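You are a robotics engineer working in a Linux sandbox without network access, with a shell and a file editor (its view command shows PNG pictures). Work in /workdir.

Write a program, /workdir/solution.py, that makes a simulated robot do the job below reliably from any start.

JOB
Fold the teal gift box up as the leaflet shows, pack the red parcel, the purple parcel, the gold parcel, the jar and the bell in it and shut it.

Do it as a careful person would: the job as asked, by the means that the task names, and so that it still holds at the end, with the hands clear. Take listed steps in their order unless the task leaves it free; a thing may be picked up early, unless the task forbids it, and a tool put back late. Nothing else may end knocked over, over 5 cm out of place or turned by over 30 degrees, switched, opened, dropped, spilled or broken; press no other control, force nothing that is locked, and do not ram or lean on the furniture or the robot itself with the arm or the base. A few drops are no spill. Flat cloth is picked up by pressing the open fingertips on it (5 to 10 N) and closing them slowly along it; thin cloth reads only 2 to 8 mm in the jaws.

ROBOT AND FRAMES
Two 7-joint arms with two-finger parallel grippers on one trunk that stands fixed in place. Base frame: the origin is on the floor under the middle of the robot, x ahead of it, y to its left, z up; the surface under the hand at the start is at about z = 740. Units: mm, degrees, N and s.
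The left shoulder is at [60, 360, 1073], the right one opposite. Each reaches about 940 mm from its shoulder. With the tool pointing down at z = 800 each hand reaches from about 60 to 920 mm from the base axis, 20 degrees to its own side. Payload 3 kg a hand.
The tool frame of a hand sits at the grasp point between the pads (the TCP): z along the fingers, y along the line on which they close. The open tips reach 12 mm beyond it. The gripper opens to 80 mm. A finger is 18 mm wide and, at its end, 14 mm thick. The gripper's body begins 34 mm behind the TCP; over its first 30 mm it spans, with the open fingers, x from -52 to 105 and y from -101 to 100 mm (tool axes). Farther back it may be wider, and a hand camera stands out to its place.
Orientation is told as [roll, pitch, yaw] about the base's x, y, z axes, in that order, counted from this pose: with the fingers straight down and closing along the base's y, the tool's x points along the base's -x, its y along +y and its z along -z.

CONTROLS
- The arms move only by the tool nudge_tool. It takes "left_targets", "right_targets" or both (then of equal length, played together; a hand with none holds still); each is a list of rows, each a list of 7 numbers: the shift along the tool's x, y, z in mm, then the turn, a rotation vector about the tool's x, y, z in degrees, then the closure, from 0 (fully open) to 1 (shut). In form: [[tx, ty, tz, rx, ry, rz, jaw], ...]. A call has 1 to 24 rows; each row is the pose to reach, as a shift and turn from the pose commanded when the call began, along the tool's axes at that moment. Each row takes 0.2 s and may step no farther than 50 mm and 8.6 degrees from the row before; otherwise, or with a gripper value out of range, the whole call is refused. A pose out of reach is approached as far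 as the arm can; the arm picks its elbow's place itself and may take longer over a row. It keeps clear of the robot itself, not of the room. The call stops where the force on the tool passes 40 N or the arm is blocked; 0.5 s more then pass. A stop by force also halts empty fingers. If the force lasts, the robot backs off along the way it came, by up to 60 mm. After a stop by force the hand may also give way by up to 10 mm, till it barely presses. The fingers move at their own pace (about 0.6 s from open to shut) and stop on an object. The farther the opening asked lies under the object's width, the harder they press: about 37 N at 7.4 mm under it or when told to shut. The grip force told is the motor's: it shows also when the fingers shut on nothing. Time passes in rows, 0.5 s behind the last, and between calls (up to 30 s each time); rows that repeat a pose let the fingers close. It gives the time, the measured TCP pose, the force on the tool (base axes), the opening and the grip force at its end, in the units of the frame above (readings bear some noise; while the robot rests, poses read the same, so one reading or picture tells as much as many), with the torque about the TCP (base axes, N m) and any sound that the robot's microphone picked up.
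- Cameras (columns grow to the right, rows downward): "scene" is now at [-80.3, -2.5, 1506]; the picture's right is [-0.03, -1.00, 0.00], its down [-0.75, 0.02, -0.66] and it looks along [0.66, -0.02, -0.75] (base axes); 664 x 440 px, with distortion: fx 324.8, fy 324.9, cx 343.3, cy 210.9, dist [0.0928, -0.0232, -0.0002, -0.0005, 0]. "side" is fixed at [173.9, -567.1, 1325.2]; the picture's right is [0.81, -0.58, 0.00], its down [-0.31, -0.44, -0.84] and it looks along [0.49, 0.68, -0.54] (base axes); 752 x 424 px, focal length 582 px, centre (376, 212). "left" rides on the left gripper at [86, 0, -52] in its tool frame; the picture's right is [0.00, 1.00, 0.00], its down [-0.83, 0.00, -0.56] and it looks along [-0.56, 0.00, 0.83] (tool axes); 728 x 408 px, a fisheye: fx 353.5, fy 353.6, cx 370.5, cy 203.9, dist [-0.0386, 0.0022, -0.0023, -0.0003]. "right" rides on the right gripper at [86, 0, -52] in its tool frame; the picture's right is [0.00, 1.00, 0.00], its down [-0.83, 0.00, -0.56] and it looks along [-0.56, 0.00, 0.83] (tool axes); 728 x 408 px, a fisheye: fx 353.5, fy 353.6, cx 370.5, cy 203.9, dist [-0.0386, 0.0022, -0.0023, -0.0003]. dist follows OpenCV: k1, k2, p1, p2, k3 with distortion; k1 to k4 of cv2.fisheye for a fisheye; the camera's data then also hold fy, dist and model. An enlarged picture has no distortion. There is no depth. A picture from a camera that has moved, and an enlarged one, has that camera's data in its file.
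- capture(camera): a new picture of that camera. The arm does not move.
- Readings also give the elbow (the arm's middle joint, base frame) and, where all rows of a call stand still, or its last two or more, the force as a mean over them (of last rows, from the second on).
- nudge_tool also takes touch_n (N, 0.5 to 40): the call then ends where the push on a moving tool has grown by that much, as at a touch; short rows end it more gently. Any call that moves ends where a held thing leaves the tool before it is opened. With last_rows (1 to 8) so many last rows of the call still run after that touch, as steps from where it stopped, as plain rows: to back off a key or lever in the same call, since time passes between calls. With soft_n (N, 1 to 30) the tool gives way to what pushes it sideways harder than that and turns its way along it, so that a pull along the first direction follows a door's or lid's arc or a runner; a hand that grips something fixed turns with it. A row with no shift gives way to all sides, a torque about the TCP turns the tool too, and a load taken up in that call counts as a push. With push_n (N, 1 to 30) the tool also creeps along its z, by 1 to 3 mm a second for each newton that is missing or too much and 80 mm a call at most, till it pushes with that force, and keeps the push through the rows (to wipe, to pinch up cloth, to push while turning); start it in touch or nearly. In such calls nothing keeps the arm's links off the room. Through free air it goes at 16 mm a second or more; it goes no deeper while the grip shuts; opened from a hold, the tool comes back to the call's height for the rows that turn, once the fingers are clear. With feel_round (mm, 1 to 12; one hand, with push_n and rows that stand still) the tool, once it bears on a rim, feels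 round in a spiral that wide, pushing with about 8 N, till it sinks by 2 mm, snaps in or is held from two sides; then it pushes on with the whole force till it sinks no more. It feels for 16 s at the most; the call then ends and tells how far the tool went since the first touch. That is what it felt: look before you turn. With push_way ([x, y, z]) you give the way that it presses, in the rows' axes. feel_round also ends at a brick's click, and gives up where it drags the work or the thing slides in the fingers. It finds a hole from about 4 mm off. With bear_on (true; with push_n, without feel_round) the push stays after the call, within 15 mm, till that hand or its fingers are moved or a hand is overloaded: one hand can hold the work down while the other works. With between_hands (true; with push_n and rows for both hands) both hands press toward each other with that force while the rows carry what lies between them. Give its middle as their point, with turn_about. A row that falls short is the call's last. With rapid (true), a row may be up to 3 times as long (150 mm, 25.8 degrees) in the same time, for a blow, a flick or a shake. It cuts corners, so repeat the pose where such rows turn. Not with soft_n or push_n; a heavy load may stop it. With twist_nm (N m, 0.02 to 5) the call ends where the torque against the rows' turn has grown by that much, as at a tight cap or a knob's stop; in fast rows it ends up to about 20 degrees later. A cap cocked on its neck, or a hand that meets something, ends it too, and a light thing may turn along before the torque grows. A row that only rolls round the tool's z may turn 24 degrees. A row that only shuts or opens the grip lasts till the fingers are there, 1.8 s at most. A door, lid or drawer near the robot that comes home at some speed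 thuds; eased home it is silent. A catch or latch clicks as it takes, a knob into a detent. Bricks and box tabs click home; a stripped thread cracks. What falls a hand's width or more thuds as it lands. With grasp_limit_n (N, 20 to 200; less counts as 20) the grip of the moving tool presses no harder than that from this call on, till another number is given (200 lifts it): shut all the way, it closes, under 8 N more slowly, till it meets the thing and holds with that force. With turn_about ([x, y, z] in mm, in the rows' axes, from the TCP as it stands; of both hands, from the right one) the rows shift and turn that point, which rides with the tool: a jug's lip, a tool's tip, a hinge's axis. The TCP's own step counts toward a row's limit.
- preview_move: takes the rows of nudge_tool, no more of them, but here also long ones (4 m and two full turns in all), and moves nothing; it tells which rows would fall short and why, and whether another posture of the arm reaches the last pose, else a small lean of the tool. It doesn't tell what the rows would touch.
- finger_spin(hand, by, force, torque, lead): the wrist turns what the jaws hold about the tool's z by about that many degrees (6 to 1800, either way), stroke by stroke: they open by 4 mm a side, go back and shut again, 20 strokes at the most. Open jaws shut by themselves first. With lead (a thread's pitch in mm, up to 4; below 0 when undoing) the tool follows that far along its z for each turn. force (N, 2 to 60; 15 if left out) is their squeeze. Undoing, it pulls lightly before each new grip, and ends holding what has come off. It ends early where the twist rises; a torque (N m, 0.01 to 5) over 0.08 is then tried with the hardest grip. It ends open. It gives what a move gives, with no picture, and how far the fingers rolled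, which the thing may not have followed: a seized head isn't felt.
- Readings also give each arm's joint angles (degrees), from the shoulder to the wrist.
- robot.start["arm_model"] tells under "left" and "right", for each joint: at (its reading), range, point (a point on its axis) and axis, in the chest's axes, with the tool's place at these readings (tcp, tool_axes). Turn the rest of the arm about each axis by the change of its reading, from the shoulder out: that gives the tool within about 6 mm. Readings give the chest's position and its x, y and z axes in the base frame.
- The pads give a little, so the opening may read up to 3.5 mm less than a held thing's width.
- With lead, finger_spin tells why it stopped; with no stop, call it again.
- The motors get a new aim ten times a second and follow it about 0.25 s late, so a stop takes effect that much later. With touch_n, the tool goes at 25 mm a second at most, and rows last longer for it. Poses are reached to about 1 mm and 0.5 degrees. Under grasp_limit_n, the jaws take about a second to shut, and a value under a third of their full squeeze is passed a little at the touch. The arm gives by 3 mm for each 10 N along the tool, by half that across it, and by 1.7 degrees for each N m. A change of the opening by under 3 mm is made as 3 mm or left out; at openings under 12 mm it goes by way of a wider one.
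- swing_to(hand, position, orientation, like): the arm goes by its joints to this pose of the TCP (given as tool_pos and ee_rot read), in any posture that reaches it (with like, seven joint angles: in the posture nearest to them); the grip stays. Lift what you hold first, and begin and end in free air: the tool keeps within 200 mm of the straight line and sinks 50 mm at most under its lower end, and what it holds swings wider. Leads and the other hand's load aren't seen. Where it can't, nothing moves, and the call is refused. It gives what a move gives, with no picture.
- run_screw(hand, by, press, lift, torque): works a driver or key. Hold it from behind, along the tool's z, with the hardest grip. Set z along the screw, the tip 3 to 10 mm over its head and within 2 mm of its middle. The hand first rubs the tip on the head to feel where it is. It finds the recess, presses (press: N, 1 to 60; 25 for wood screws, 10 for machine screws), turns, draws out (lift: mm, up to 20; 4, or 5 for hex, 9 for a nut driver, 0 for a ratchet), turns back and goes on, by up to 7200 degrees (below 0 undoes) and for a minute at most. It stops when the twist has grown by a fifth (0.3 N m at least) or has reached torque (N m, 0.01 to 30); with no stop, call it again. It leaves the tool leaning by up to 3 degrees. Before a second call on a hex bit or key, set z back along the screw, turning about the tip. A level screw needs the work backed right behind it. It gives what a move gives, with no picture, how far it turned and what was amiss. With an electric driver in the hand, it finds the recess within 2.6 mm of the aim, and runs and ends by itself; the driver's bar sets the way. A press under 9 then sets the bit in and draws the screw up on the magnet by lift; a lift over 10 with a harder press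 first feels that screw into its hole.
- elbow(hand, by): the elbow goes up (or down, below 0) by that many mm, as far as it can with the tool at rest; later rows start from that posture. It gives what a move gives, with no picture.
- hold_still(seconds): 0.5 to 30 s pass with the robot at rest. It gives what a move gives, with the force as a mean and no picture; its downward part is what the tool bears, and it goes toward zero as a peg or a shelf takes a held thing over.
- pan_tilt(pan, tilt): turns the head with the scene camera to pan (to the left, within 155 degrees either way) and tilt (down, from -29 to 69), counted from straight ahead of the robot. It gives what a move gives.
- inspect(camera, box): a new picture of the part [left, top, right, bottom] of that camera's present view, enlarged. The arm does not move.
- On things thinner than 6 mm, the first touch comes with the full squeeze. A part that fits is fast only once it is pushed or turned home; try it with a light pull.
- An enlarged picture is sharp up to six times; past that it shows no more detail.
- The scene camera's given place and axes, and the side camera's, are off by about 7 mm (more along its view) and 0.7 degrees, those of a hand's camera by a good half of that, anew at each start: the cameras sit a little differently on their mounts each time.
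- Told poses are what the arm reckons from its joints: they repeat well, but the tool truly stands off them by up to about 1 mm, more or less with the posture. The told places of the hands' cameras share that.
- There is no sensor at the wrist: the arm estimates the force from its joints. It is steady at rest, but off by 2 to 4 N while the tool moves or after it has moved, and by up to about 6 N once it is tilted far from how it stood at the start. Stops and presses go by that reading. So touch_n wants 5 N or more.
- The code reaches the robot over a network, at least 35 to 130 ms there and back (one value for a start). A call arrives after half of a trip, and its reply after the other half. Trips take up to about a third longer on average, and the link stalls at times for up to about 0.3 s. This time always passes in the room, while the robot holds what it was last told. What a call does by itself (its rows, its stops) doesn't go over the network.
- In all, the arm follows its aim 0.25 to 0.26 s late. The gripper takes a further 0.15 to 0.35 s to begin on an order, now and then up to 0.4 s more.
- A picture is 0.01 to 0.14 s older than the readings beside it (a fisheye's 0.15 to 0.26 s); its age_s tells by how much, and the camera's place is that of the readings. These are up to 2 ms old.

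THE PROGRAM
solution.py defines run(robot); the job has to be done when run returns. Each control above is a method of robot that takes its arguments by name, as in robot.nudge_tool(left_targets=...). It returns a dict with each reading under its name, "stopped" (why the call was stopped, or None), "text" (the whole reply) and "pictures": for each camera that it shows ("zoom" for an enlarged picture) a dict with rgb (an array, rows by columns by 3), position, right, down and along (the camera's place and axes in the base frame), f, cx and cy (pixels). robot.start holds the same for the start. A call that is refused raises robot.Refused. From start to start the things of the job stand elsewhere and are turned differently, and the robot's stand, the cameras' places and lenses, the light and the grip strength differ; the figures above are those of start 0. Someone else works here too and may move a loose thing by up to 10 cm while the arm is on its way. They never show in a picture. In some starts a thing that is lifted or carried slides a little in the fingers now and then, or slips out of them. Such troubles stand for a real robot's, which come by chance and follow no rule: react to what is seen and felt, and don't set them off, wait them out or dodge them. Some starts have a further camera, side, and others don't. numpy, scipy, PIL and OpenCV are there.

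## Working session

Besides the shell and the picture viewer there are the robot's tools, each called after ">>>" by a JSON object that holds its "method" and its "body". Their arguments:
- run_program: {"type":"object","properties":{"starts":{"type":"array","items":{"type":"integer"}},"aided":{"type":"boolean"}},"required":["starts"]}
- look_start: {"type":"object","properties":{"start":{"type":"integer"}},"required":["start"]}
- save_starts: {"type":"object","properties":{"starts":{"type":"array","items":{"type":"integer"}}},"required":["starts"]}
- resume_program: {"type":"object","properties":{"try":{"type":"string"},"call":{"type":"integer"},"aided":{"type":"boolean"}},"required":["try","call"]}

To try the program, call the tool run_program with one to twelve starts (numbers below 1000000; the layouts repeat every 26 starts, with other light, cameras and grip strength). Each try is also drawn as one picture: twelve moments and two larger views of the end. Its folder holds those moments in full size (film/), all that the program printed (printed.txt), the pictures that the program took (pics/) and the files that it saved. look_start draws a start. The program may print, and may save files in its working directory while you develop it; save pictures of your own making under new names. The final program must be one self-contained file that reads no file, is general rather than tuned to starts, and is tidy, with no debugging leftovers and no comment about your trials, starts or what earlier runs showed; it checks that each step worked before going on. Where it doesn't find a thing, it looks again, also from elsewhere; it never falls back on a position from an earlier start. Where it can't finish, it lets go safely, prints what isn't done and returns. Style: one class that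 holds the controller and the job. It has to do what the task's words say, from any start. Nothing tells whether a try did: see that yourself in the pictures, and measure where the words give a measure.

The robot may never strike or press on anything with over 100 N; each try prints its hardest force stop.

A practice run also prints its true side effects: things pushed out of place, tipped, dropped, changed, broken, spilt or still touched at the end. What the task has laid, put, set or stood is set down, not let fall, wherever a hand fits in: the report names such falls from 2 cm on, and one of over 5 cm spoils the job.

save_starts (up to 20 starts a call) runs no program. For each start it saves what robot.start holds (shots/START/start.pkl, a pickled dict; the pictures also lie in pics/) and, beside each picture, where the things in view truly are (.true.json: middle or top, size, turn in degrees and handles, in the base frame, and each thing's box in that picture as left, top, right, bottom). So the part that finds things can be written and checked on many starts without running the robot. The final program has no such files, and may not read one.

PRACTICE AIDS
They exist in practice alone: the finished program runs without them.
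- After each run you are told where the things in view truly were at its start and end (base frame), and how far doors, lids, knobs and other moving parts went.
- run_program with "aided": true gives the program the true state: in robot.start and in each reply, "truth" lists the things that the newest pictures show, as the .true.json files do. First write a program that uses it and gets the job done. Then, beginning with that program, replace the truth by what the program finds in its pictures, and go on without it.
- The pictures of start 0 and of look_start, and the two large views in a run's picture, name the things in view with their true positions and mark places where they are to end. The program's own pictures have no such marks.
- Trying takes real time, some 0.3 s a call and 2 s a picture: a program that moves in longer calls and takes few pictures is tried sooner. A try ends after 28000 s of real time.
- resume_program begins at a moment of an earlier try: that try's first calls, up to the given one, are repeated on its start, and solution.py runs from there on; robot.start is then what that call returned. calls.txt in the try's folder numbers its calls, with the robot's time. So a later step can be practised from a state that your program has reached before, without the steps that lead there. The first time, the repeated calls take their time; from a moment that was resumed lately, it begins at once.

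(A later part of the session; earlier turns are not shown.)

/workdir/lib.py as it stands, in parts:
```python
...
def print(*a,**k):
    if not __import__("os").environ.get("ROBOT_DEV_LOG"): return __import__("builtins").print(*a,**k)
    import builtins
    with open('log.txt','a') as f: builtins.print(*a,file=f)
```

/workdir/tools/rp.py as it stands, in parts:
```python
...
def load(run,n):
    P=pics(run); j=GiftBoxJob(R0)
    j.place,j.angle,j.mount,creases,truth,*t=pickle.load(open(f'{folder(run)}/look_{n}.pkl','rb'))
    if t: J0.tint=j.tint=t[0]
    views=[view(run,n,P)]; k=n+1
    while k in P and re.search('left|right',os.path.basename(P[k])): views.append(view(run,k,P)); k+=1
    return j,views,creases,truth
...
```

```bash
cd /workdir; sed -n '455,500p' runs/120_start3124/calls.txt | tr '\n' ';'; echo; ls runs/120_start3124/pics/*.png | sed 's#.*/##' | tr '\n' ' ' | tail -c 2600; echo; cat runs/120_start3124/pics/$(ls runs/120_start3124/pics | grep json | tail -1); cat src/c_see.py src/f_find.py
```

```text
455 704.4 s nudge_tool;456 705.8 s nudge_tool;457 706.9 s nudge_tool;458 709.8 s nudge_tool;459 709.9 s inspect;460 710.0 s capture;461 710.1 s capture;462 710.3 s capture;463 711.9 s nudge_tool;464 712.0 s inspect;465 712.0 s capture;466 712.1 s capture;467 712.3 s capture;468 716.6 s nudge_tool;469 717.6 s nudge_tool;470 718.8 s nudge_tool;471 720.8 s nudge_tool;472 720.9 s capture;473 723.4 s nudge_tool;474 724.3 s nudge_tool;475 726.9 s nudge_tool;476 727.0 s capture;477 728.6 s nudge_tool;478 728.7 s capture;479 731.1 s nudge_tool;480 732.5 s nudge_tool;481 734.1 s nudge_tool;482 735.3 s nudge_tool;483 738.5 s nudge_tool;484 738.5 s inspect;485 738.6 s capture;486 738.7 s capture;487 738.9 s capture;488 741.0 s nudge_tool;489 743.5 s nudge_tool;490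 749.1 s nudge_tool;491 751.3 s swing_to;492 751.4 s inspect;493 751.4 s capture;494 751.6 s capture;495 752.8 s nudge_tool;496 756.6 s nudge_tool;497 756.6 s capture;498 757.7 s nudge_tool;499 757.8 s capture;500 759.2 s nudge_tool;
_zoom.png 237_left.png 238_right.png 241_zoom.png 242_left.png 243_right.png 263_zoom.png 264_left.png 265_right.png 271_zoom.png 272_left.png 273_scene.png 278_zoom.png 279_left.png 280_right.png 282_zoom.png 283_left.png 284_right.png 286_zoom.png 287_left.png 288_right.png 289_scene.png 293_zoom.png 294_left.png 295_right.png 296_scene.png 327_zoom.png 328_left.png 329_scene.png 332_right.png 334_right.png 345_zoom.png 346_left.png 347_scene.png 352_zoom.png 353_left.png 354_right.png 356_zoom.png 357_left.png 358_right.png 387_zoom.png 388_left.png 389_right.png 393_zoom.png 394_left.png 395_scene.png 399_zoom.png 400_left.png 401_right.png 403_zoom.png 404_left.png 405_right.png 412_zoom.png 413_left.png 414_scene.png 417_right.png 419_right.png 425_zoom.png 426_left.png 427_right.png 428_scene.png 430_zoom.png 431_left.png 432_right.png 433_scene.png 438_right.png 442_right.png 444_right.png 450_zoom.png 451_left.png 452_right.png 453_scene.png 455_zoom.png 456_left.png 457_right.png 458_scene.png 463_right.png 467_right.png 469_right.png 475_zoom.png 476_left.png 477_right.png 478_scene.png 480_zoom.png 481_left.png 482_right.png 483_scene.png 488_right.png 492_right.png 494_right.png 500_zoom.png 501_left.png 502_right.png 503_scene.png 505_zoom.png 506_left.png 507_right.png 508_scene.png 513_right.png 517_right.png 519_right.png 525_zoom.png 526_left.png 527_right.png 528_scene.png 533_zoom.png 534_left.png 535_scene.png 538_right.png 540_right.png 542_right.png 544_right.png 547_zoom.png 548_left.png 549_scene.png 551_right.png 554_right.png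 558_right.png 560_right.png 565_zoom.png 566_left.png 567_scene.png 570_zoom.png 571_left.png 572_right.png 573_scene.png 574_zoom.png 575_left.png 576_right.png 578_zoom.png 579_left.png 580_right.png 586_zoom.png 587_scene.png 590_zoom.png 591_right.png 593_zoom.png 594_right.png 601_zoom.png 602_left.png 603_scene.png 604_scene.png 607_right.png 609_right.png 612_zoom.png 613_left.png 614_scene.png 615_scene.png 618_right.png 620_right.png 623_zoom.png 624_left.png 625_scene.png 626_scene.png 629_right.png 631_right.png 633_right.png 638_zoom.png 639_left.png 640_scene.png 641_scene.png 644_right.png 646_right.png 650_zoom.png 651_left.png 652_scene.png 653_scene.png 656_right.png 658_right.png 663_zoom.png 664_left.png 665_scene.png 668_right.png 670_right.png 673_zoom.png 674_left.png 675_scene.png 676_scene.png 679_right.png 681_right.png 686_zoom.png 687_left.png 688_scene.png 689_scene.png 692_right.png 694_right.png 700_zoom.png 701_left.png 702_scene.png 703_scene.png 706_right.png 708_right.png 
{"position": [547.5, 74.8, 856.5], "right": [-0.5128, -0.8585, 0.0042], "down": [-0.7091, 0.4263, 0.5617], "along": [-0.484, 0.285, -0.8274], "f": 353.5, "cx": 370.5, "cy": 203.9, "fy": 353.6, "dist": [-0.0386, 0.0022, -0.0023, -0.0003], "model": "fisheye", "age_s": 0.202}    # ------------------------------------------------------------------ cameras

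    def camera(self, view):
        """A view's place and axes (as rows), corrected for how the camera sits on its mount."""
        axes = np.array([view['right'], view['down'], view['along']], float)
        error = self.mount[view['camera']]
        return view['position'] + error[:3] @ axes, turn(error[3:], -1) @ axes

    def project(self, view, points):
        origin, axes = self.camera(view)
        x, y, z = np.moveaxis((points - origin) @ axes.T, -1, 0)
        k = view.get('dist')
        if view.get('model') == 'fisheye':
            radius = np.hypot(x, y) + 1e-9
            off = np.minimum(np.arctan2(radius, z), 1.5)
            gain = off * np.polyval([*k[::-1], 1], off * off) / radius
            x, y = x * gain, y * gain
        else:
            x, y = np.clip(np.array([x, y]) / np.maximum(z, 1), -1.4, 1.4)
            if k is not None:
                r2 = x * x + y * y
                gain = 1 + r2 * (k[0] + r2 * (k[1] + r2 * k[4]))
                x, y = (x * gain + 2 * k[2] * x * y + k[3] * (r2 + 2 * x * x),
                        y * gain + 2 * k[3] * x * y + k[2] * (r2 + 2 * y * y))
        return np.stack([view['f'] * x + view['cx'],
                         view.get('fy', view['f']) * y + view['cy']], -1)

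    def sample(self, view, image, points):
        """The image's values at a two-dimensional array of points in the room."""
        pixels = self.project(view, points).astype(np.float32)
        return cv2.remap(image, pixels, None, cv2.INTER_LINEAR)

    def as_view(self, camera, picture):
        """A picture with its true colours and two measures of teal: a contrast and a share."""
        colour = np.float32(picture['rgb'] * self.tint[camera])
        red, green, blue = np.moveaxis(cv2.GaussianBlur(colour, (0, 0), 0.6), -1, 0)
        contrast = np.minimum(green, blue) - red
        return dict(picture, camera=camera, colour=colour,
                    teal=np.dstack([contrast, contrast / (green + 25)]))

    def balance(self, camera):
        """A new view, from whose most teal part, the blank, the camera's colour cast is learnt."""
        view = self.take(camera)
        share = cv2.blur(view['teal'][..., 1], (9, 9))
        tint = TEAL / np.median(view['rgb'][share > np.percentile(share, 99.3) - 0.07], 0)
        self.tint[camera] = np.clip(tint / tint[1], 0.7, 1.4)
        return self.as_view(camera, view)

    def take(self, camera, points=None):
        """A new view; with points, enlarged to show just these."""
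        if points is None:
            return self.as_view(camera, self.robot.capture(camera=camera)['pictures'][camera])
        pixels = self.project(self.overview, points)
        size = vec(*self.overview['rgb'].shape[1::-1])
        low, high = np.maximum(pixels.min(0) - 12, 0), np.minimum(pixels.max(0) + 12, size)
        reply = self.robot.inspect(camera=camera, box=[int(c) for c in (*low, *high)])
        return self.as_view(camera, reply['pictures']['zoom'])

    def cover(self, view, gain, bodies):
        """The sum of a gain image over the picture of some convex bodies."""
        hulls = [cv2.convexHull(np.int32(self.project(view, body) * 16)) for body in bodies]
        corners = np.vstack(hulls)[:, 0] // 16
        low = np.maximum(corners.min(0) - 2, 0)
        part = gain[low[1]:max(corners[:, 1].max() + 3, 0), low[0]:max(corners[:, 0].max() + 3, 0)]
        if not part.size:
            return 0.0
        mask = np.zeros(part.shape, np.uint8)
        for hull in hulls:
            cv2.fillConvexPoly(mask, np.int32(hull - 16 * low), 1, shift=4)
        return float((part * mask).sum())

    @staticmethod
    def climb(score, guess, steps):
        """The (x, y, yaw) near a guess that scores best."""
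        simplex = guess + np.vstack([np.zeros(3), np.diag(steps)])
        best = minimize(lambda place: -score(place), guess, method='Nelder-Mead', options=dict(
            initial_simplex=simplex, xatol=0.2, fatol=np.inf, maxfev=150))
        return best.x

    # ------------------------------------------------------------------ seeing the box

    def frames(self, place, angle):
        """For each panel, the turn and shift that take it from the flat blank into the room."""
        frames = {None: (turn(Z, place[2]), vec(place[0], place[1], TABLE + 1.5))}
        for name, (parent, _) in PANELS.items():
            axes, shift = frames[parent]
            start, end = self.outline[name][:2]
            fold = turn(unit(end - start), angle[name])
            frames[name] = axes @ fold, shift + axes @ (start - fold @ start)
        return frames

    def panels(self, place):
        frames = self.frames(place, self.angle)
        return [ring @ frames[name][0].T + frames[name][1] for name, ring in self.outline.items()]

    def within(self, name, points):
        ring = self.outline[name]
        inward = np.cross(Z, np.roll(ring, -1, 0) - ring)
        return (points @ inward.T >= (ring * inward).sum(1)).all(-1)

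    def sample_rim(self):
        """Points along the panels' edges: panel, place, outward way, and whether it is a cut."""
        rim = []
        for index, (name, ring) in enumerate(self.outline.items()):
            for start, end in zip(ring, np.roll(ring, -1, 0)):
                count = int(np.linalg.norm(end - start) / 6)
                outward = unit(np.cross(end - start, Z))
                for point in np.linspace(start, end, count + 1, endpoint=False)[1:]:
                    cut = not any(self.within(other, point + outward) for other in PANELS)
                    rim.append((index, point, outward, cut))
        return [np.array(column) for column in zip(*rim)]

    def edges(self, view, frames):
        """Where a view should show teal ending: panel, point and the way out of the teal."""
        index, flat, outward, cut = self.rim
        origin = self.camera(view)[0]
        axes, shifts = (np.array([frames[name][i] for name in PANELS])[index] for i in (0, 1))
        points = np.einsum('nij,nj->ni', axes, flat) + shifts
        outward = np.einsum('nij,nj->ni', axes, outward)
        facing = (unit(origin - points) * axes[..., 2]).sum(1)
        points += 1.5 * np.sign(facing)[:, None] * axes[..., 2]
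        back = unit(origin - points)
        across = unit(np.cross(np.cross(axes[..., 2], outward), back))
        across *= np.sign((across * outward).sum(1))[:, None]
        hidden, backed = np.zeros((2, len(points)), bool)
        for number, name in enumerate(PANELS):
            panel_axes, shift = frames[name]
            eye = (origin - shift) @ panel_axes
            for offset, flags in ((-2.0, hidden), (3.0, backed)):
                ray = (points + offset * across - origin) @ panel_axes
                reach = -eye[2] / np.where(ray[:, 2], ray[:, 2], 1e-9)
                hit = self.within(name, eye + reach[:, None] * ray) & (index != number)
                flags |= hit & (reach > 0) & ((reach < 1) | (flags is backed))
        lined = cut & ((outward * back).sum(1) > 0.4)
        pixels = self.project(view, points)
        shown = ((pixels > 0) & (pixels < view['rgb'].shape[1::-1])).all(1)
        seen = shown & ~hidden & (lined | ~backed) & (abs(facing) > 0.2)
        return index[seen], points[seen], across[seen]

    def offsets(self, view, points, across, radius):
        """How far out from each point the teal truly ends; nan where it doesn't nearby."""
        if not len(points):
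            return np.zeros(0)
        steps = np.arange(-radius - 2, radius + 2.1, 0.5)
        profile = self.sample(view, view['teal'],
                              points[:, None] + steps[:, None] * across[:, None])
        contrast, share = np.moveaxis(profile, -1, 0)
        drop = contrast[:, 2:-6] + contrast[:, 3:-5] - contrast[:, 5:-3] - contrast[:, 6:-2]
        inner, outer = share[:, :-8], np.minimum(share[:, 7:-1], share[:, 8:])
        ends = (inner > 0.25) & (outer < np.minimum(inner - 0.2, 0.3)) & (outer != 0)
        ends[:, 1:-1] &= (drop[:, 1:-1] >= drop[:, :-2]) & (drop[:, 1:-1] > drop[:, 2:])
        ends[:, [0, -1]] = False
        best = np.where(ends, abs(steps[4:-4]), np.inf).argmin(1).clip(1, drop.shape[1] - 2)
        rows = np.arange(len(points))
        before, peak, after = (drop[rows, best + i] for i in (-1, 0, 1))
        fine = 0.25 * (after - before) / np.maximum(2 * peak - before - after, 1e-3)
        return np.where(ends[rows, best], steps[4:-4][best] + fine, np.nan)

    def moves_with(self, name):
        """For each panel, whether it turns with this panel's crease."""
        moving = {None: False}
        for other, (parent, _) in PANELS.items():
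            moving[other] = other == name or moving[parent]
        return np.array([moving[other] for other in PANELS])

    def fit(self, views, free, radii, mounts=False, ignored=()):
        """Fit the box's place, the free creases and, if asked, the cameras' mounts to the edges."""
        cameras = list(self.mount) if mounts else []
        spread = vec(50, 50, 20, *[12] * len(free), *[5, 5, 5, 0.5, 0.5, 0.5] * len(cameras))
        moved = np.r_[np.zeros(3 + len(free)), *(self.mount[camera] for camera in cameras)]
        trusted = sum(map(self.moves_with, ignored), np.zeros(len(PANELS))) == 0
        for radius in radii:
            frames = self.frames(self.place, self.angle)
            normal, pull = np.diag(spread ** -2), -moved * spread ** -2
            found, expected = np.zeros((2, len(PANELS)))
            for view in views:
                index, points, across = self.edges(view, frames)
                gap = self.offsets(view, points, across, radius)
                np.add.at(found, index, abs(gap) < 1.5)
                np.add.at(expected, index, 1)

                def swing(pivot):
                    return np.radians(np.cross(points - pivot, across))

                slopes = [across[:, :2], swing(frames[None][1])[:, 2]]
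                for name in free:
                    axes, shift = frames[name]
                    start, end = self.outline[name][:2] @ axes.T + shift
                    slopes.append(swing(start) @ unit(end - start) * self.moves_with(name)[index])
                origin, axes = self.camera(view)
                slopes += [-np.c_[across @ axes.T, swing(origin) @ axes.T] * (view['camera'] == c)
                           for c in cameras]
                slopes = np.column_stack(slopes)
                weight = np.nan_to_num(0.3 / (1 + (3 * gap / radius) ** 2) ** 2) * trusted[index]
                normal += slopes.T * weight @ slopes
                pull += slopes.T * weight @ np.nan_to_num(gap)
            step = np.linalg.solve(normal, pull)
            moved += step
            self.place = self.place + step[:3]
            for name, change in zip(free, step[3:]):
                self.angle[name] += change
            for camera, change in zip(cameras, step[3 + len(free):].reshape(-1, 6)):
                self.mount[camera] += change
        self.support = dict(zip(PANELS, found))
        return found.sum(), expected.sum()

    def search_box(self, view, *guesses):
        """From some lists of guesses, the place where the box covers most teal and least wood."""
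        gain = np.interp(view['teal'][..., 1], (-0.25, -0.1, 0.2, 0.35), (-1, -0.2, -0.2, 1))

        def score(place):
            return self.cover(view, gain, self.panels(place))

        return max((self.climb(score, max(places, key=score), (15, 15, 5)) for places in guesses),
                   key=score)


    # ------------------------------------------------------------------ finding the box

    def views(self):
        """The box enlarged by the head camera, and seen by the hands that are near it."""
        views = [self.take('scene', np.vstack(self.panels(self.place)))]
        return views + [self.take(HAND[hand]) for hand in HAND if np.linalg.norm(
            self.aim[hand][0] - vec(*self.place[:2], TABLE)) < 480]

    def find_blank(self):
        """Search the whole table for the flat blank."""
        self.overview = self.balance('scene')
        teal = self.sample(self.overview, self.overview['teal'], GRID)[..., 1] > 0.33
        teal = cv2.morphologyEx(np.uint8(teal), cv2.MORPH_OPEN, np.ones((5, 5), np.uint8))
        check(teal.sum() * CELL ** 2 > 8000, 'the box is not in sight')
        self.place = np.median(GRID[teal > 0], 0) * (1, 1, 0)
        self.place = self.search_box(self.overview, *(self.around(90, range(yaw, yaw + 90, 15))
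                                                      for yaw in (-135, -45, 45, 135)))

    def around(self, distance, turns):
        shifts = range(-distance, distance + 1, 30)
        return [self.place + (x, y, yaw) for x in shifts for y in shifts for yaw in turns]

    def match_box(self, views, creases):
        """Fit the place, then each crease within its range; tells the share of edges found."""
        self.fit(views, [], (16, 12, 8, 5), ignored=creases)
        for name, (low, high) in creases.items():
            def support(angle):
                frames = self.frames(self.place, {**self.angle, name: angle})
                gaps = np.concatenate([self.offsets(view, *self.edges(view, frames)[1:], 3)
                                       for view in views])
                return np.nansum(1 - (gaps / 3) ** 2) - abs(angle - self.angle[name]) / 20

            self.angle[name] = max(np.linspace(low, high, int((high - low) / 4) + 1), key=support)
        found, expected = self.fit(views, list(creases), (5, 4, 3, 3))
        return found / max(expected, 100)

    def distance(self, place):
        """How far the box is from a place, a degree counting as 3 mm."""
        return np.linalg.norm((self.place - place) * (1, 1, 3))

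    def look(self, creases=None):
        """Measure the box's place and some creases anew; tells how far the box has moved."""
        before, angle = self.place, dict(self.angle)
        fits = [(self.match_box(self.views(), creases or {}), self.place, self.angle)]
        if fits[0][0] < 0.45:
            self.place, self.angle, self.overview = before, angle, self.take('scene')
            self.place = self.search_box(self.overview, self.around(120, range(-36, 37, 12)))
            if self.distance(fits[0][1]) > 12:
                fits.append((self.match_box(self.views(), creases or {}), self.place, self.angle))
        share, self.place, self.angle = max(fits, key=lambda fit: fit[0])
        check(share > 0.15, 'the box is not seen well')
        return self.distance(before)

    def confirm(self):
        """Look once more, just before a touch, that the box is still where it was measured."""
        before = self.place
        check(self.look() < 9, 'the box has been moved')
        self.place = before

    def shift_box(self, along):
        self.place = self.place + along * vec(cos(self.place[2]), sin(self.place[2]), 0)

    def station(self, ways, swivel=0):
        """Bring hands to rest at waypoints; set their elbows before they get near the shoulder."""
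        roomy = {hand: (self.reachable(hand, position, 400 * (swivel > 0), np.inf), *rest)
                 for hand, (position, *rest) in ways.items()}
        self.move({hand: [waypoint] * 2 for hand, waypoint in roomy.items()})
        for hand in ways:
            self.set_elbow(hand, swivel)
        if any(np.linalg.norm(roomy[hand][0] - ways[hand][0]) > 1 for hand in ways):
            self.move({hand: [waypoint] * 2 for hand, waypoint in ways.items()})

    def hover(self, ways, creases=None, swivel=0):
        """Bring hands to waypoints over the box, and measure it from there."""
        self.station(ways, swivel)
        check(self.look(creases) < 35, 'the box has been moved')

    @staticmethod
    def reachable(hand, point, near=350, far=750):
        """The nearest point at which that hand can point down with ease."""
        way = point[:2] - SHOULDER[hand]
        return vec(*SHOULDER[hand] + unit(way) * np.clip(np.linalg.norm(way), near, far), point[2])

    def calibrate(self):
        """Find the flat blank, and from its edges how the three cameras sit on their mounts."""
        self.park(*HAND)
        self.find_blank()
        middle = np.vstack(self.panels(self.place)).mean(0) + 260 * Z
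        views = self.views()[:1]
        self.go(-1, *[(self.reachable(-1, middle), tool(20, 20), 80)] * 2)
        views.append(self.balance('left'))
        self.move({hand: [(self.reachable(hand, middle + shift), tool(yaw, lean), 80)] * 2
                   for hand, shift, yaw, lean in ((-1, vec(45, 130, 0), -110, 0),
                                                  (1, vec(-30, -270, 0), 80, -8))})
        views += [self.take('left'), self.balance('right')]
        for error in self.mount.values():
            error[:] = 0
        self.fit(views, [], (24, 18, 12, 8, 6, 4, 3, 3), mounts=True)
        for view in views:
            gaps = self.offsets(view, *self.edges(view, self.frames(self.place, self.angle))[1:], 3)
            check((abs(gaps) < 1.5).mean() > 0.38, 'the views of the box disagree')
        check(all(abs(error / (22, 22, 40, 2.5, 2.5, 2.5)).max() < 1
                  for error in self.mount.values()), 'the box has moved meanwhile')
```

```bash
cd /workdir; python - <<'E'
from PIL import Image
d='runs/120_start3124/pics/'
n=['527_right','538_right','540_right','542_right','544_right','551_right','554_right','558_right','560_right']
W=Image.new('RGB',(3*546,3*306))
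from PIL import ImageDraw
for i,k in enumerate(n):
    im=Image.open(d+k+'.png').resize((546,306)); ImageDraw.Draw(im).text((5,5),k,fill='yellow'); W.paste(im,(i%3*546,i//3*306))
W.save('/tmp/m.png')
E
```

```text
(no output)
```

View /tmp/m.png

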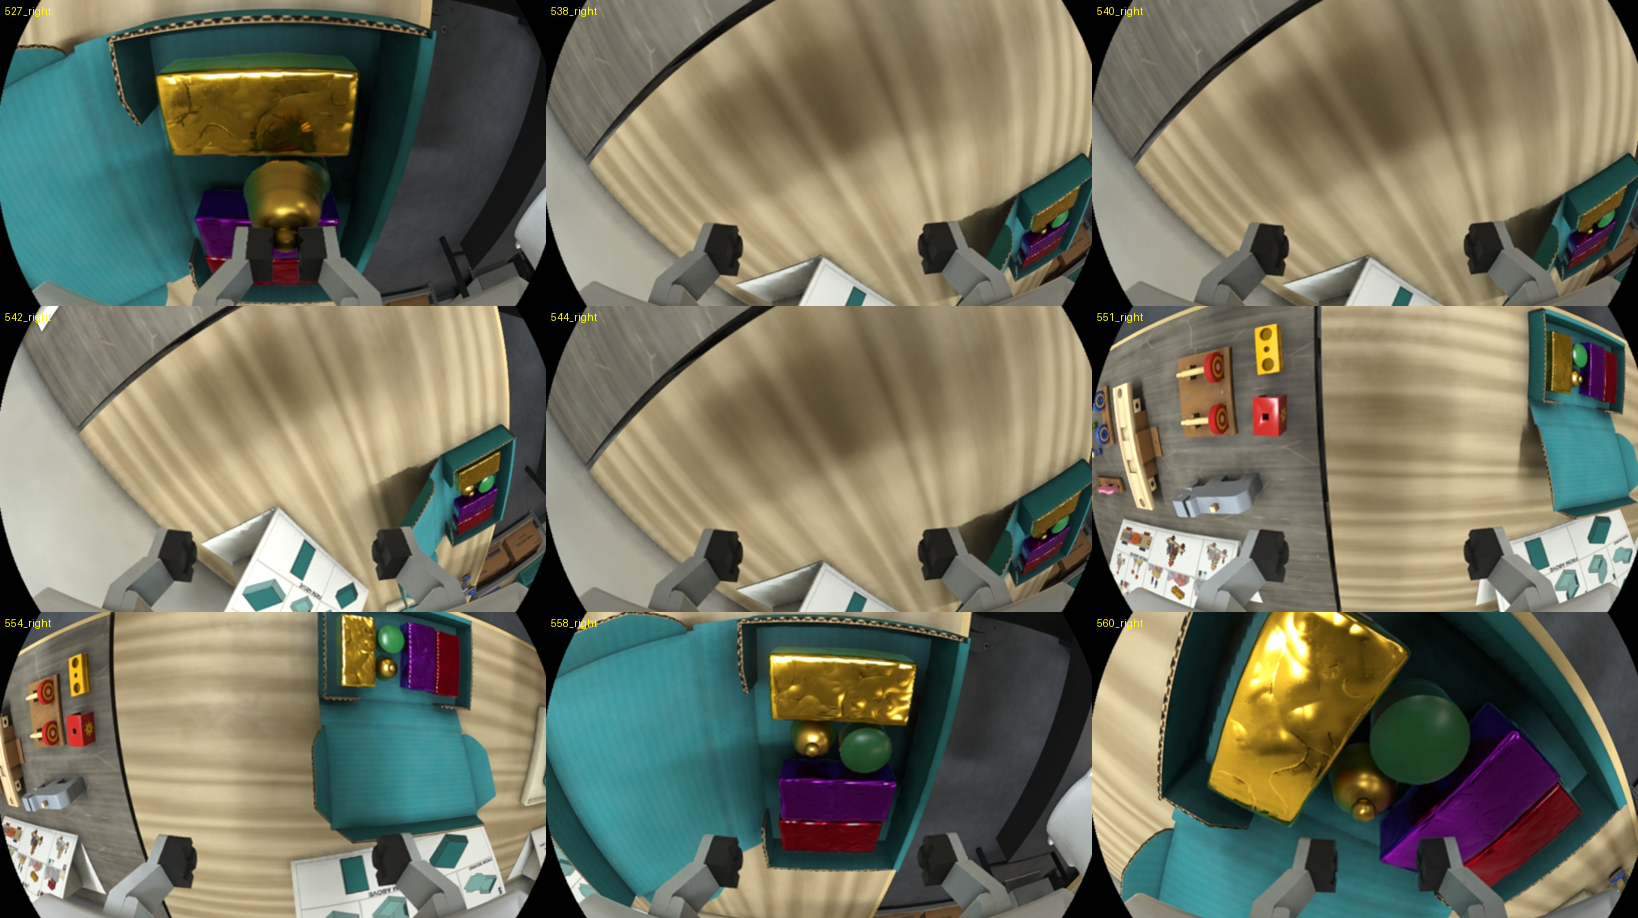

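```bash
cd /workdir; for d in runs/1[01]*_start* runs/120_*; do for f in printed.txt log.txt; do [ -f $d/$f ] && grep -h -A2 "pack_presents:" $d/$f | grep "pack_presents:" | cut -c1-110 | sed "s#^#$(basename $d) #"; done; done | grep -v 120_start3124 | head -70; cat tools/dry.py | head -60
```

```text
108_start2000 !! pack_presents: stopped in row 3 (right hand): the held thing left the tool; the commanded pose is now the m
108_start2000 !! pack_presents: stopped in row 7 (right hand): the held thing left the tool; the commanded pose is now the m
108_start21 !! pack_presents: the red parcel is not in the grip
108_start21 !! pack_presents: the purple parcel has been moved
110_start13 !! pack_presents: the gold parcel has been moved
115_start3001 pack_presents: stopped in row 3 (right hand): the held thing left the tool; the commanded pose is now the meas
115_start3001 pack_presents: the gold parcel is not in the grip
115_start3001 pack_presents: the gold parcel is not in the grip
115_start3001 pack_presents: the gold parcel is not in the grip
115_start3001 pack_presents: the gold parcel is not in the grip
115_start3001 pack_presents: the gold parcel is not in the grip
115_start3001 pack_presents: the gold parcel is not in the grip
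115_start3001 pack_presents: the gold parcel is not in the grip
115_start3001 pack_presents: the gold parcel is not in the grip
115_start3001 pack_presents: the gold parcel is not in the grip
115_start3001 pack_presents: the gold parcel is not in the grip
115_start3001 pack_presents: the gold parcel is not in the grip
115_start3002 pack_presents: the purple parcel has been moved
120_start3121 pack_presents: stopped in row 10 (right hand): the held thing left the tool; the commanded pose is now the mea
120_start3121 pack_presents: stopped in row 3 (right hand): the held thing left the tool; the commanded pose is now the meas
120_start3121 pack_presents: stopped in row 3 (right hand): the held thing left the tool; the commanded pose is now the meas
120_start3126 pack_presents: stopped in row 9 (right hand): the held thing left the tool; the commanded pose is now the meas
120_start3132 pack_presents: the red parcel has been moved
120_start3132 pack_presents: stopped in row 3 (right hand): the held thing left the tool; the commanded pose is now the meas
120_start3132 pack_presents: stopped in row 8 (right hand): the held thing left the tool; the commanded pose is now the meas
120_start3133 pack_presents: the purple parcel has been moved
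120_start3139 pack_presents: stopped in row 7 (right hand): the held thing left the tool; the commanded pose is now the meas
120_start3143 pack_presents: stopped in row 4 (right hand): the held thing left the tool; the commanded pose is now the meas
120_start3143 pack_presents: the jar has been moved
120_start3143 pack_presents: stopped in row 3 (right hand): the held thing left the tool; the commanded pose is now the meas
"""Dry run of final.py on the kinematic mock: reach, joint margins, arm gap, clearance per step."""
import sys; sys.path.insert(0,'/workdir')
import final, pickle, json, glob, numpy as np, inspect, collections
from final import *
from mock import Mock
final.check=lambda c,t:None
class M(Mock):
    def nudge_tool(s,**k):
        for h in ('left','right'):
            t=k.get(h+'_targets')
            if t:
                assert len(t)<=24; p=np.zeros(3); r=Rotation.identity()
                for x in t:
                    q=Rotation.from_rotvec(x[3:6],degrees=True)
                    assert np.linalg.norm(np.array(x[:3])-p)<50 and np.degrees((r.inv()*q).magnitude())<8.6,(s.tag,x); p=np.array(x[:3]); r=q
        return super().nudge_tool(**k)
    def hold_still(s,seconds): s.t+=seconds; return s.read()
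STEPS='prop_front calibrate rock prise drag hover_side slide hold_down push_side fold_ear fold_side raise_front roll_front lock_front fold_front take_tray raise_back fold_wing fold_lid hover_present pick set_aside put pack tip_lid enter_wings tuck_flap lid_is_shut settle run'.split()
class Dry(GiftBoxJob):
    def __init__(s,n):
        s.n=n; super().__init__(M(n,quiet=True)); s.clear=collections.defaultdict(lambda:(999,'')); s.target=None; s.notes=[]
        s.T={t['name']:t for f in glob.glob(f'/workdir/shots/{n}/pics/*.true.json') for t in json.load(open(f))['things']}
    def take(s,camera,points=None): return s.as_view(camera,s.robot.start['pictures'][camera])
    def calibrate(s):
        b=s.T['teal gift box']; s.balance('scene'); s.balance('left'); s.overview=s.take('scene'); vs=[s.take(c) for c in ('scene','left','right')]
        s.place=s.search_box(vs[0],[vec(*b['centre'][:2],b['yaw'])]); s.fit(vs,[],[24,18,12,8,6,4,3,3],True)
        s.find_blank=lambda:None; s.balance=s.take; s.fit=lambda *a,**k:None; m={k:v.copy() for k,v in s.mount.items()}
        super().calibrate(); s.mount=m
    def see_present(s,name,view,region):
        if name not in s.things: t=s.T[name]; s.note_present(name,vec(*t['centre'][:2],t['yaw']))
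        if view['camera']!='scene': s.target=name
        return 0
    def look(s,c=None): return 0
    def set_elbow(s,h,sw=0):
        if sys._getframe(1).f_code.co_name=='set_elbow': s.notes.append(f'sw{h}:{sw}')
        super().set_elbow(h,sw)
    def lock_front(s): s.clicks=2; super().lock_front()
    def match_box(s,*a): s.support={0:-abs(s.angle['lid']-s.lid)}; s.angle['lid']=s.lid
    lid=0
    def tuck_flap(s): super().tuck_flap(); s.lid=92
    def rock(s,h,sd): super().rock(h,sd); s.angle[f'{HAND[sd]} side']=16; s.floor[h]=1
    def best_place(s,zone,**a):
        p=super().best_place(zone,**a)
        if p is not s.place and s.angle['left side']>36: s.notes.append(f'{"RrFLPS"[[id(x["zone"]) for x in (SIDING[1],SIDING[-1],FRONTING,LIDDING,PACKING,SHUTTING)].index(id(zone))]}{p[:2+(p[2]!=-90)].astype(int)}m{s.zm(zone,[p]):.0f}')
        return p
    def zm(s,zone,places): return 99-max(c.max() for c in s.crowding(zone,places,99).values())
    def path_to(s,g,h,sd):
        p=super().path_to(g,h,sd)
        if np.linalg.norm(g-s.place)>40: s.notes.append(f'path m{s.zm(s.rim[1][s.rim[3]],p):.0f}')
        return p
    def set_aside(s,n,h,*a): super().set_aside(n,h,*a); s.notes.append(f'{HAND[h][0]}>{n[:4]}{s.things[n][0][:2].astype(int)}'); s.target=None
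    def nudge(s,rows,**k):
        names=[f.function for f in inspect.stack(0)]; tag=next(n for n in names if n in STEPS); s.robot.tag=tag
        for name in s.things:
            if name==s.target or (name in [*BOX,*s.packed] and tag not in('pick','set_aside','hover_present')): continue
            others=[o for o in s.things if o!=name]
            c=min(s.clearance(s.hand_points(*w),others).min() for row in rows.values() for w in row)
            s.clear[tag]=min(s.clear[tag],(round(c),name.split()[0]))
        super().nudge(rows,**k)
def one(n):
```

```bash
cd /workdir; grep -n "lift" src/d_table.py src/j_pack.py | head -20; python - <<'E'
import json,glob
f=glob.glob('/workdir/shots/0/pics/*scene*.true.json')[0]
for t in json.load(open(f))['things']:
    if t['name'] in('jar','bell','gold parcel'): print(t)
E
for d in runs/1[01]*_start*; do [ -f $d/log.txt ] && grep -H "pack_presents $" $d/log.txt | head -1; done | tail -20; cat tools/sub.py
```

```text
src/d_table.py:61:    def body(name, place, lift=0):
src/d_table.py:62:        return PRESENTS[name][0] @ turn(Z, place[2]).T + vec(*place[:2], TABLE + lift)
src/d_table.py:64:    def match_present(self, name, view, gain, guesses, lift=0):
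src/d_table.py:70:            return self.cover(view, soft, [self.body(name, place, lift)])
src/d_table.py:73:        seen, full = (self.cover(view, image, [self.body(name, place, lift)])
src/j_pack.py:137:        """Close gently on a present and lift it over the box's walls; tells the grip's shift.
{'name': 'gold parcel', 'centre': [708.0, -207.0, 757.0], 'size': [101.0, 50.0, 34.0], 'yaw': -125.0, 'tilt': 0, 'foot_top_z': [740.0, 774.0], 'box': [383, 168, 418, 195]}
{'name': 'jar', 'centre': [551.0, -200.0, 756.0], 'size': [41.0, 41.0, 33.0], 'yaw': 7.0, 'tilt': 0, 'foot_top_z': [740.0, 773.0], 'box': [398, 209, 413, 225]}
{'name': 'bell', 'centre': [725.0, -69.0, 757.0], 'size': [40.0, 40.0, 34.0], 'yaw': 180.0, 'tilt': 0, 'foot_top_z': [740.0, 774.0], 'box': [352, 175, 364, 187]}
runs/108_start2000/log.txt:#299 t470 pack_presents 
runs/108_start21/log.txt:#288 t459 pack_presents 
runs/110_start13/log.txt:#457 t770 pack_presents 
runs/111_start39/log.txt:#546 t954 pack_presents 
runs/111_start65/log.txt:#416 t718 pack_presents 
def sub(f,*pairs):
    f=f if '/' in f or f=='dev.py' else '/workdir/src/'+f
    s=open(f).read()
    for a,b in zip(pairs[::2],pairs[1::2]):
        assert s.count(a)==1,(f,a,s.count(a)); s=s.replace(a,b)
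    open(f,'w').write(s)
```

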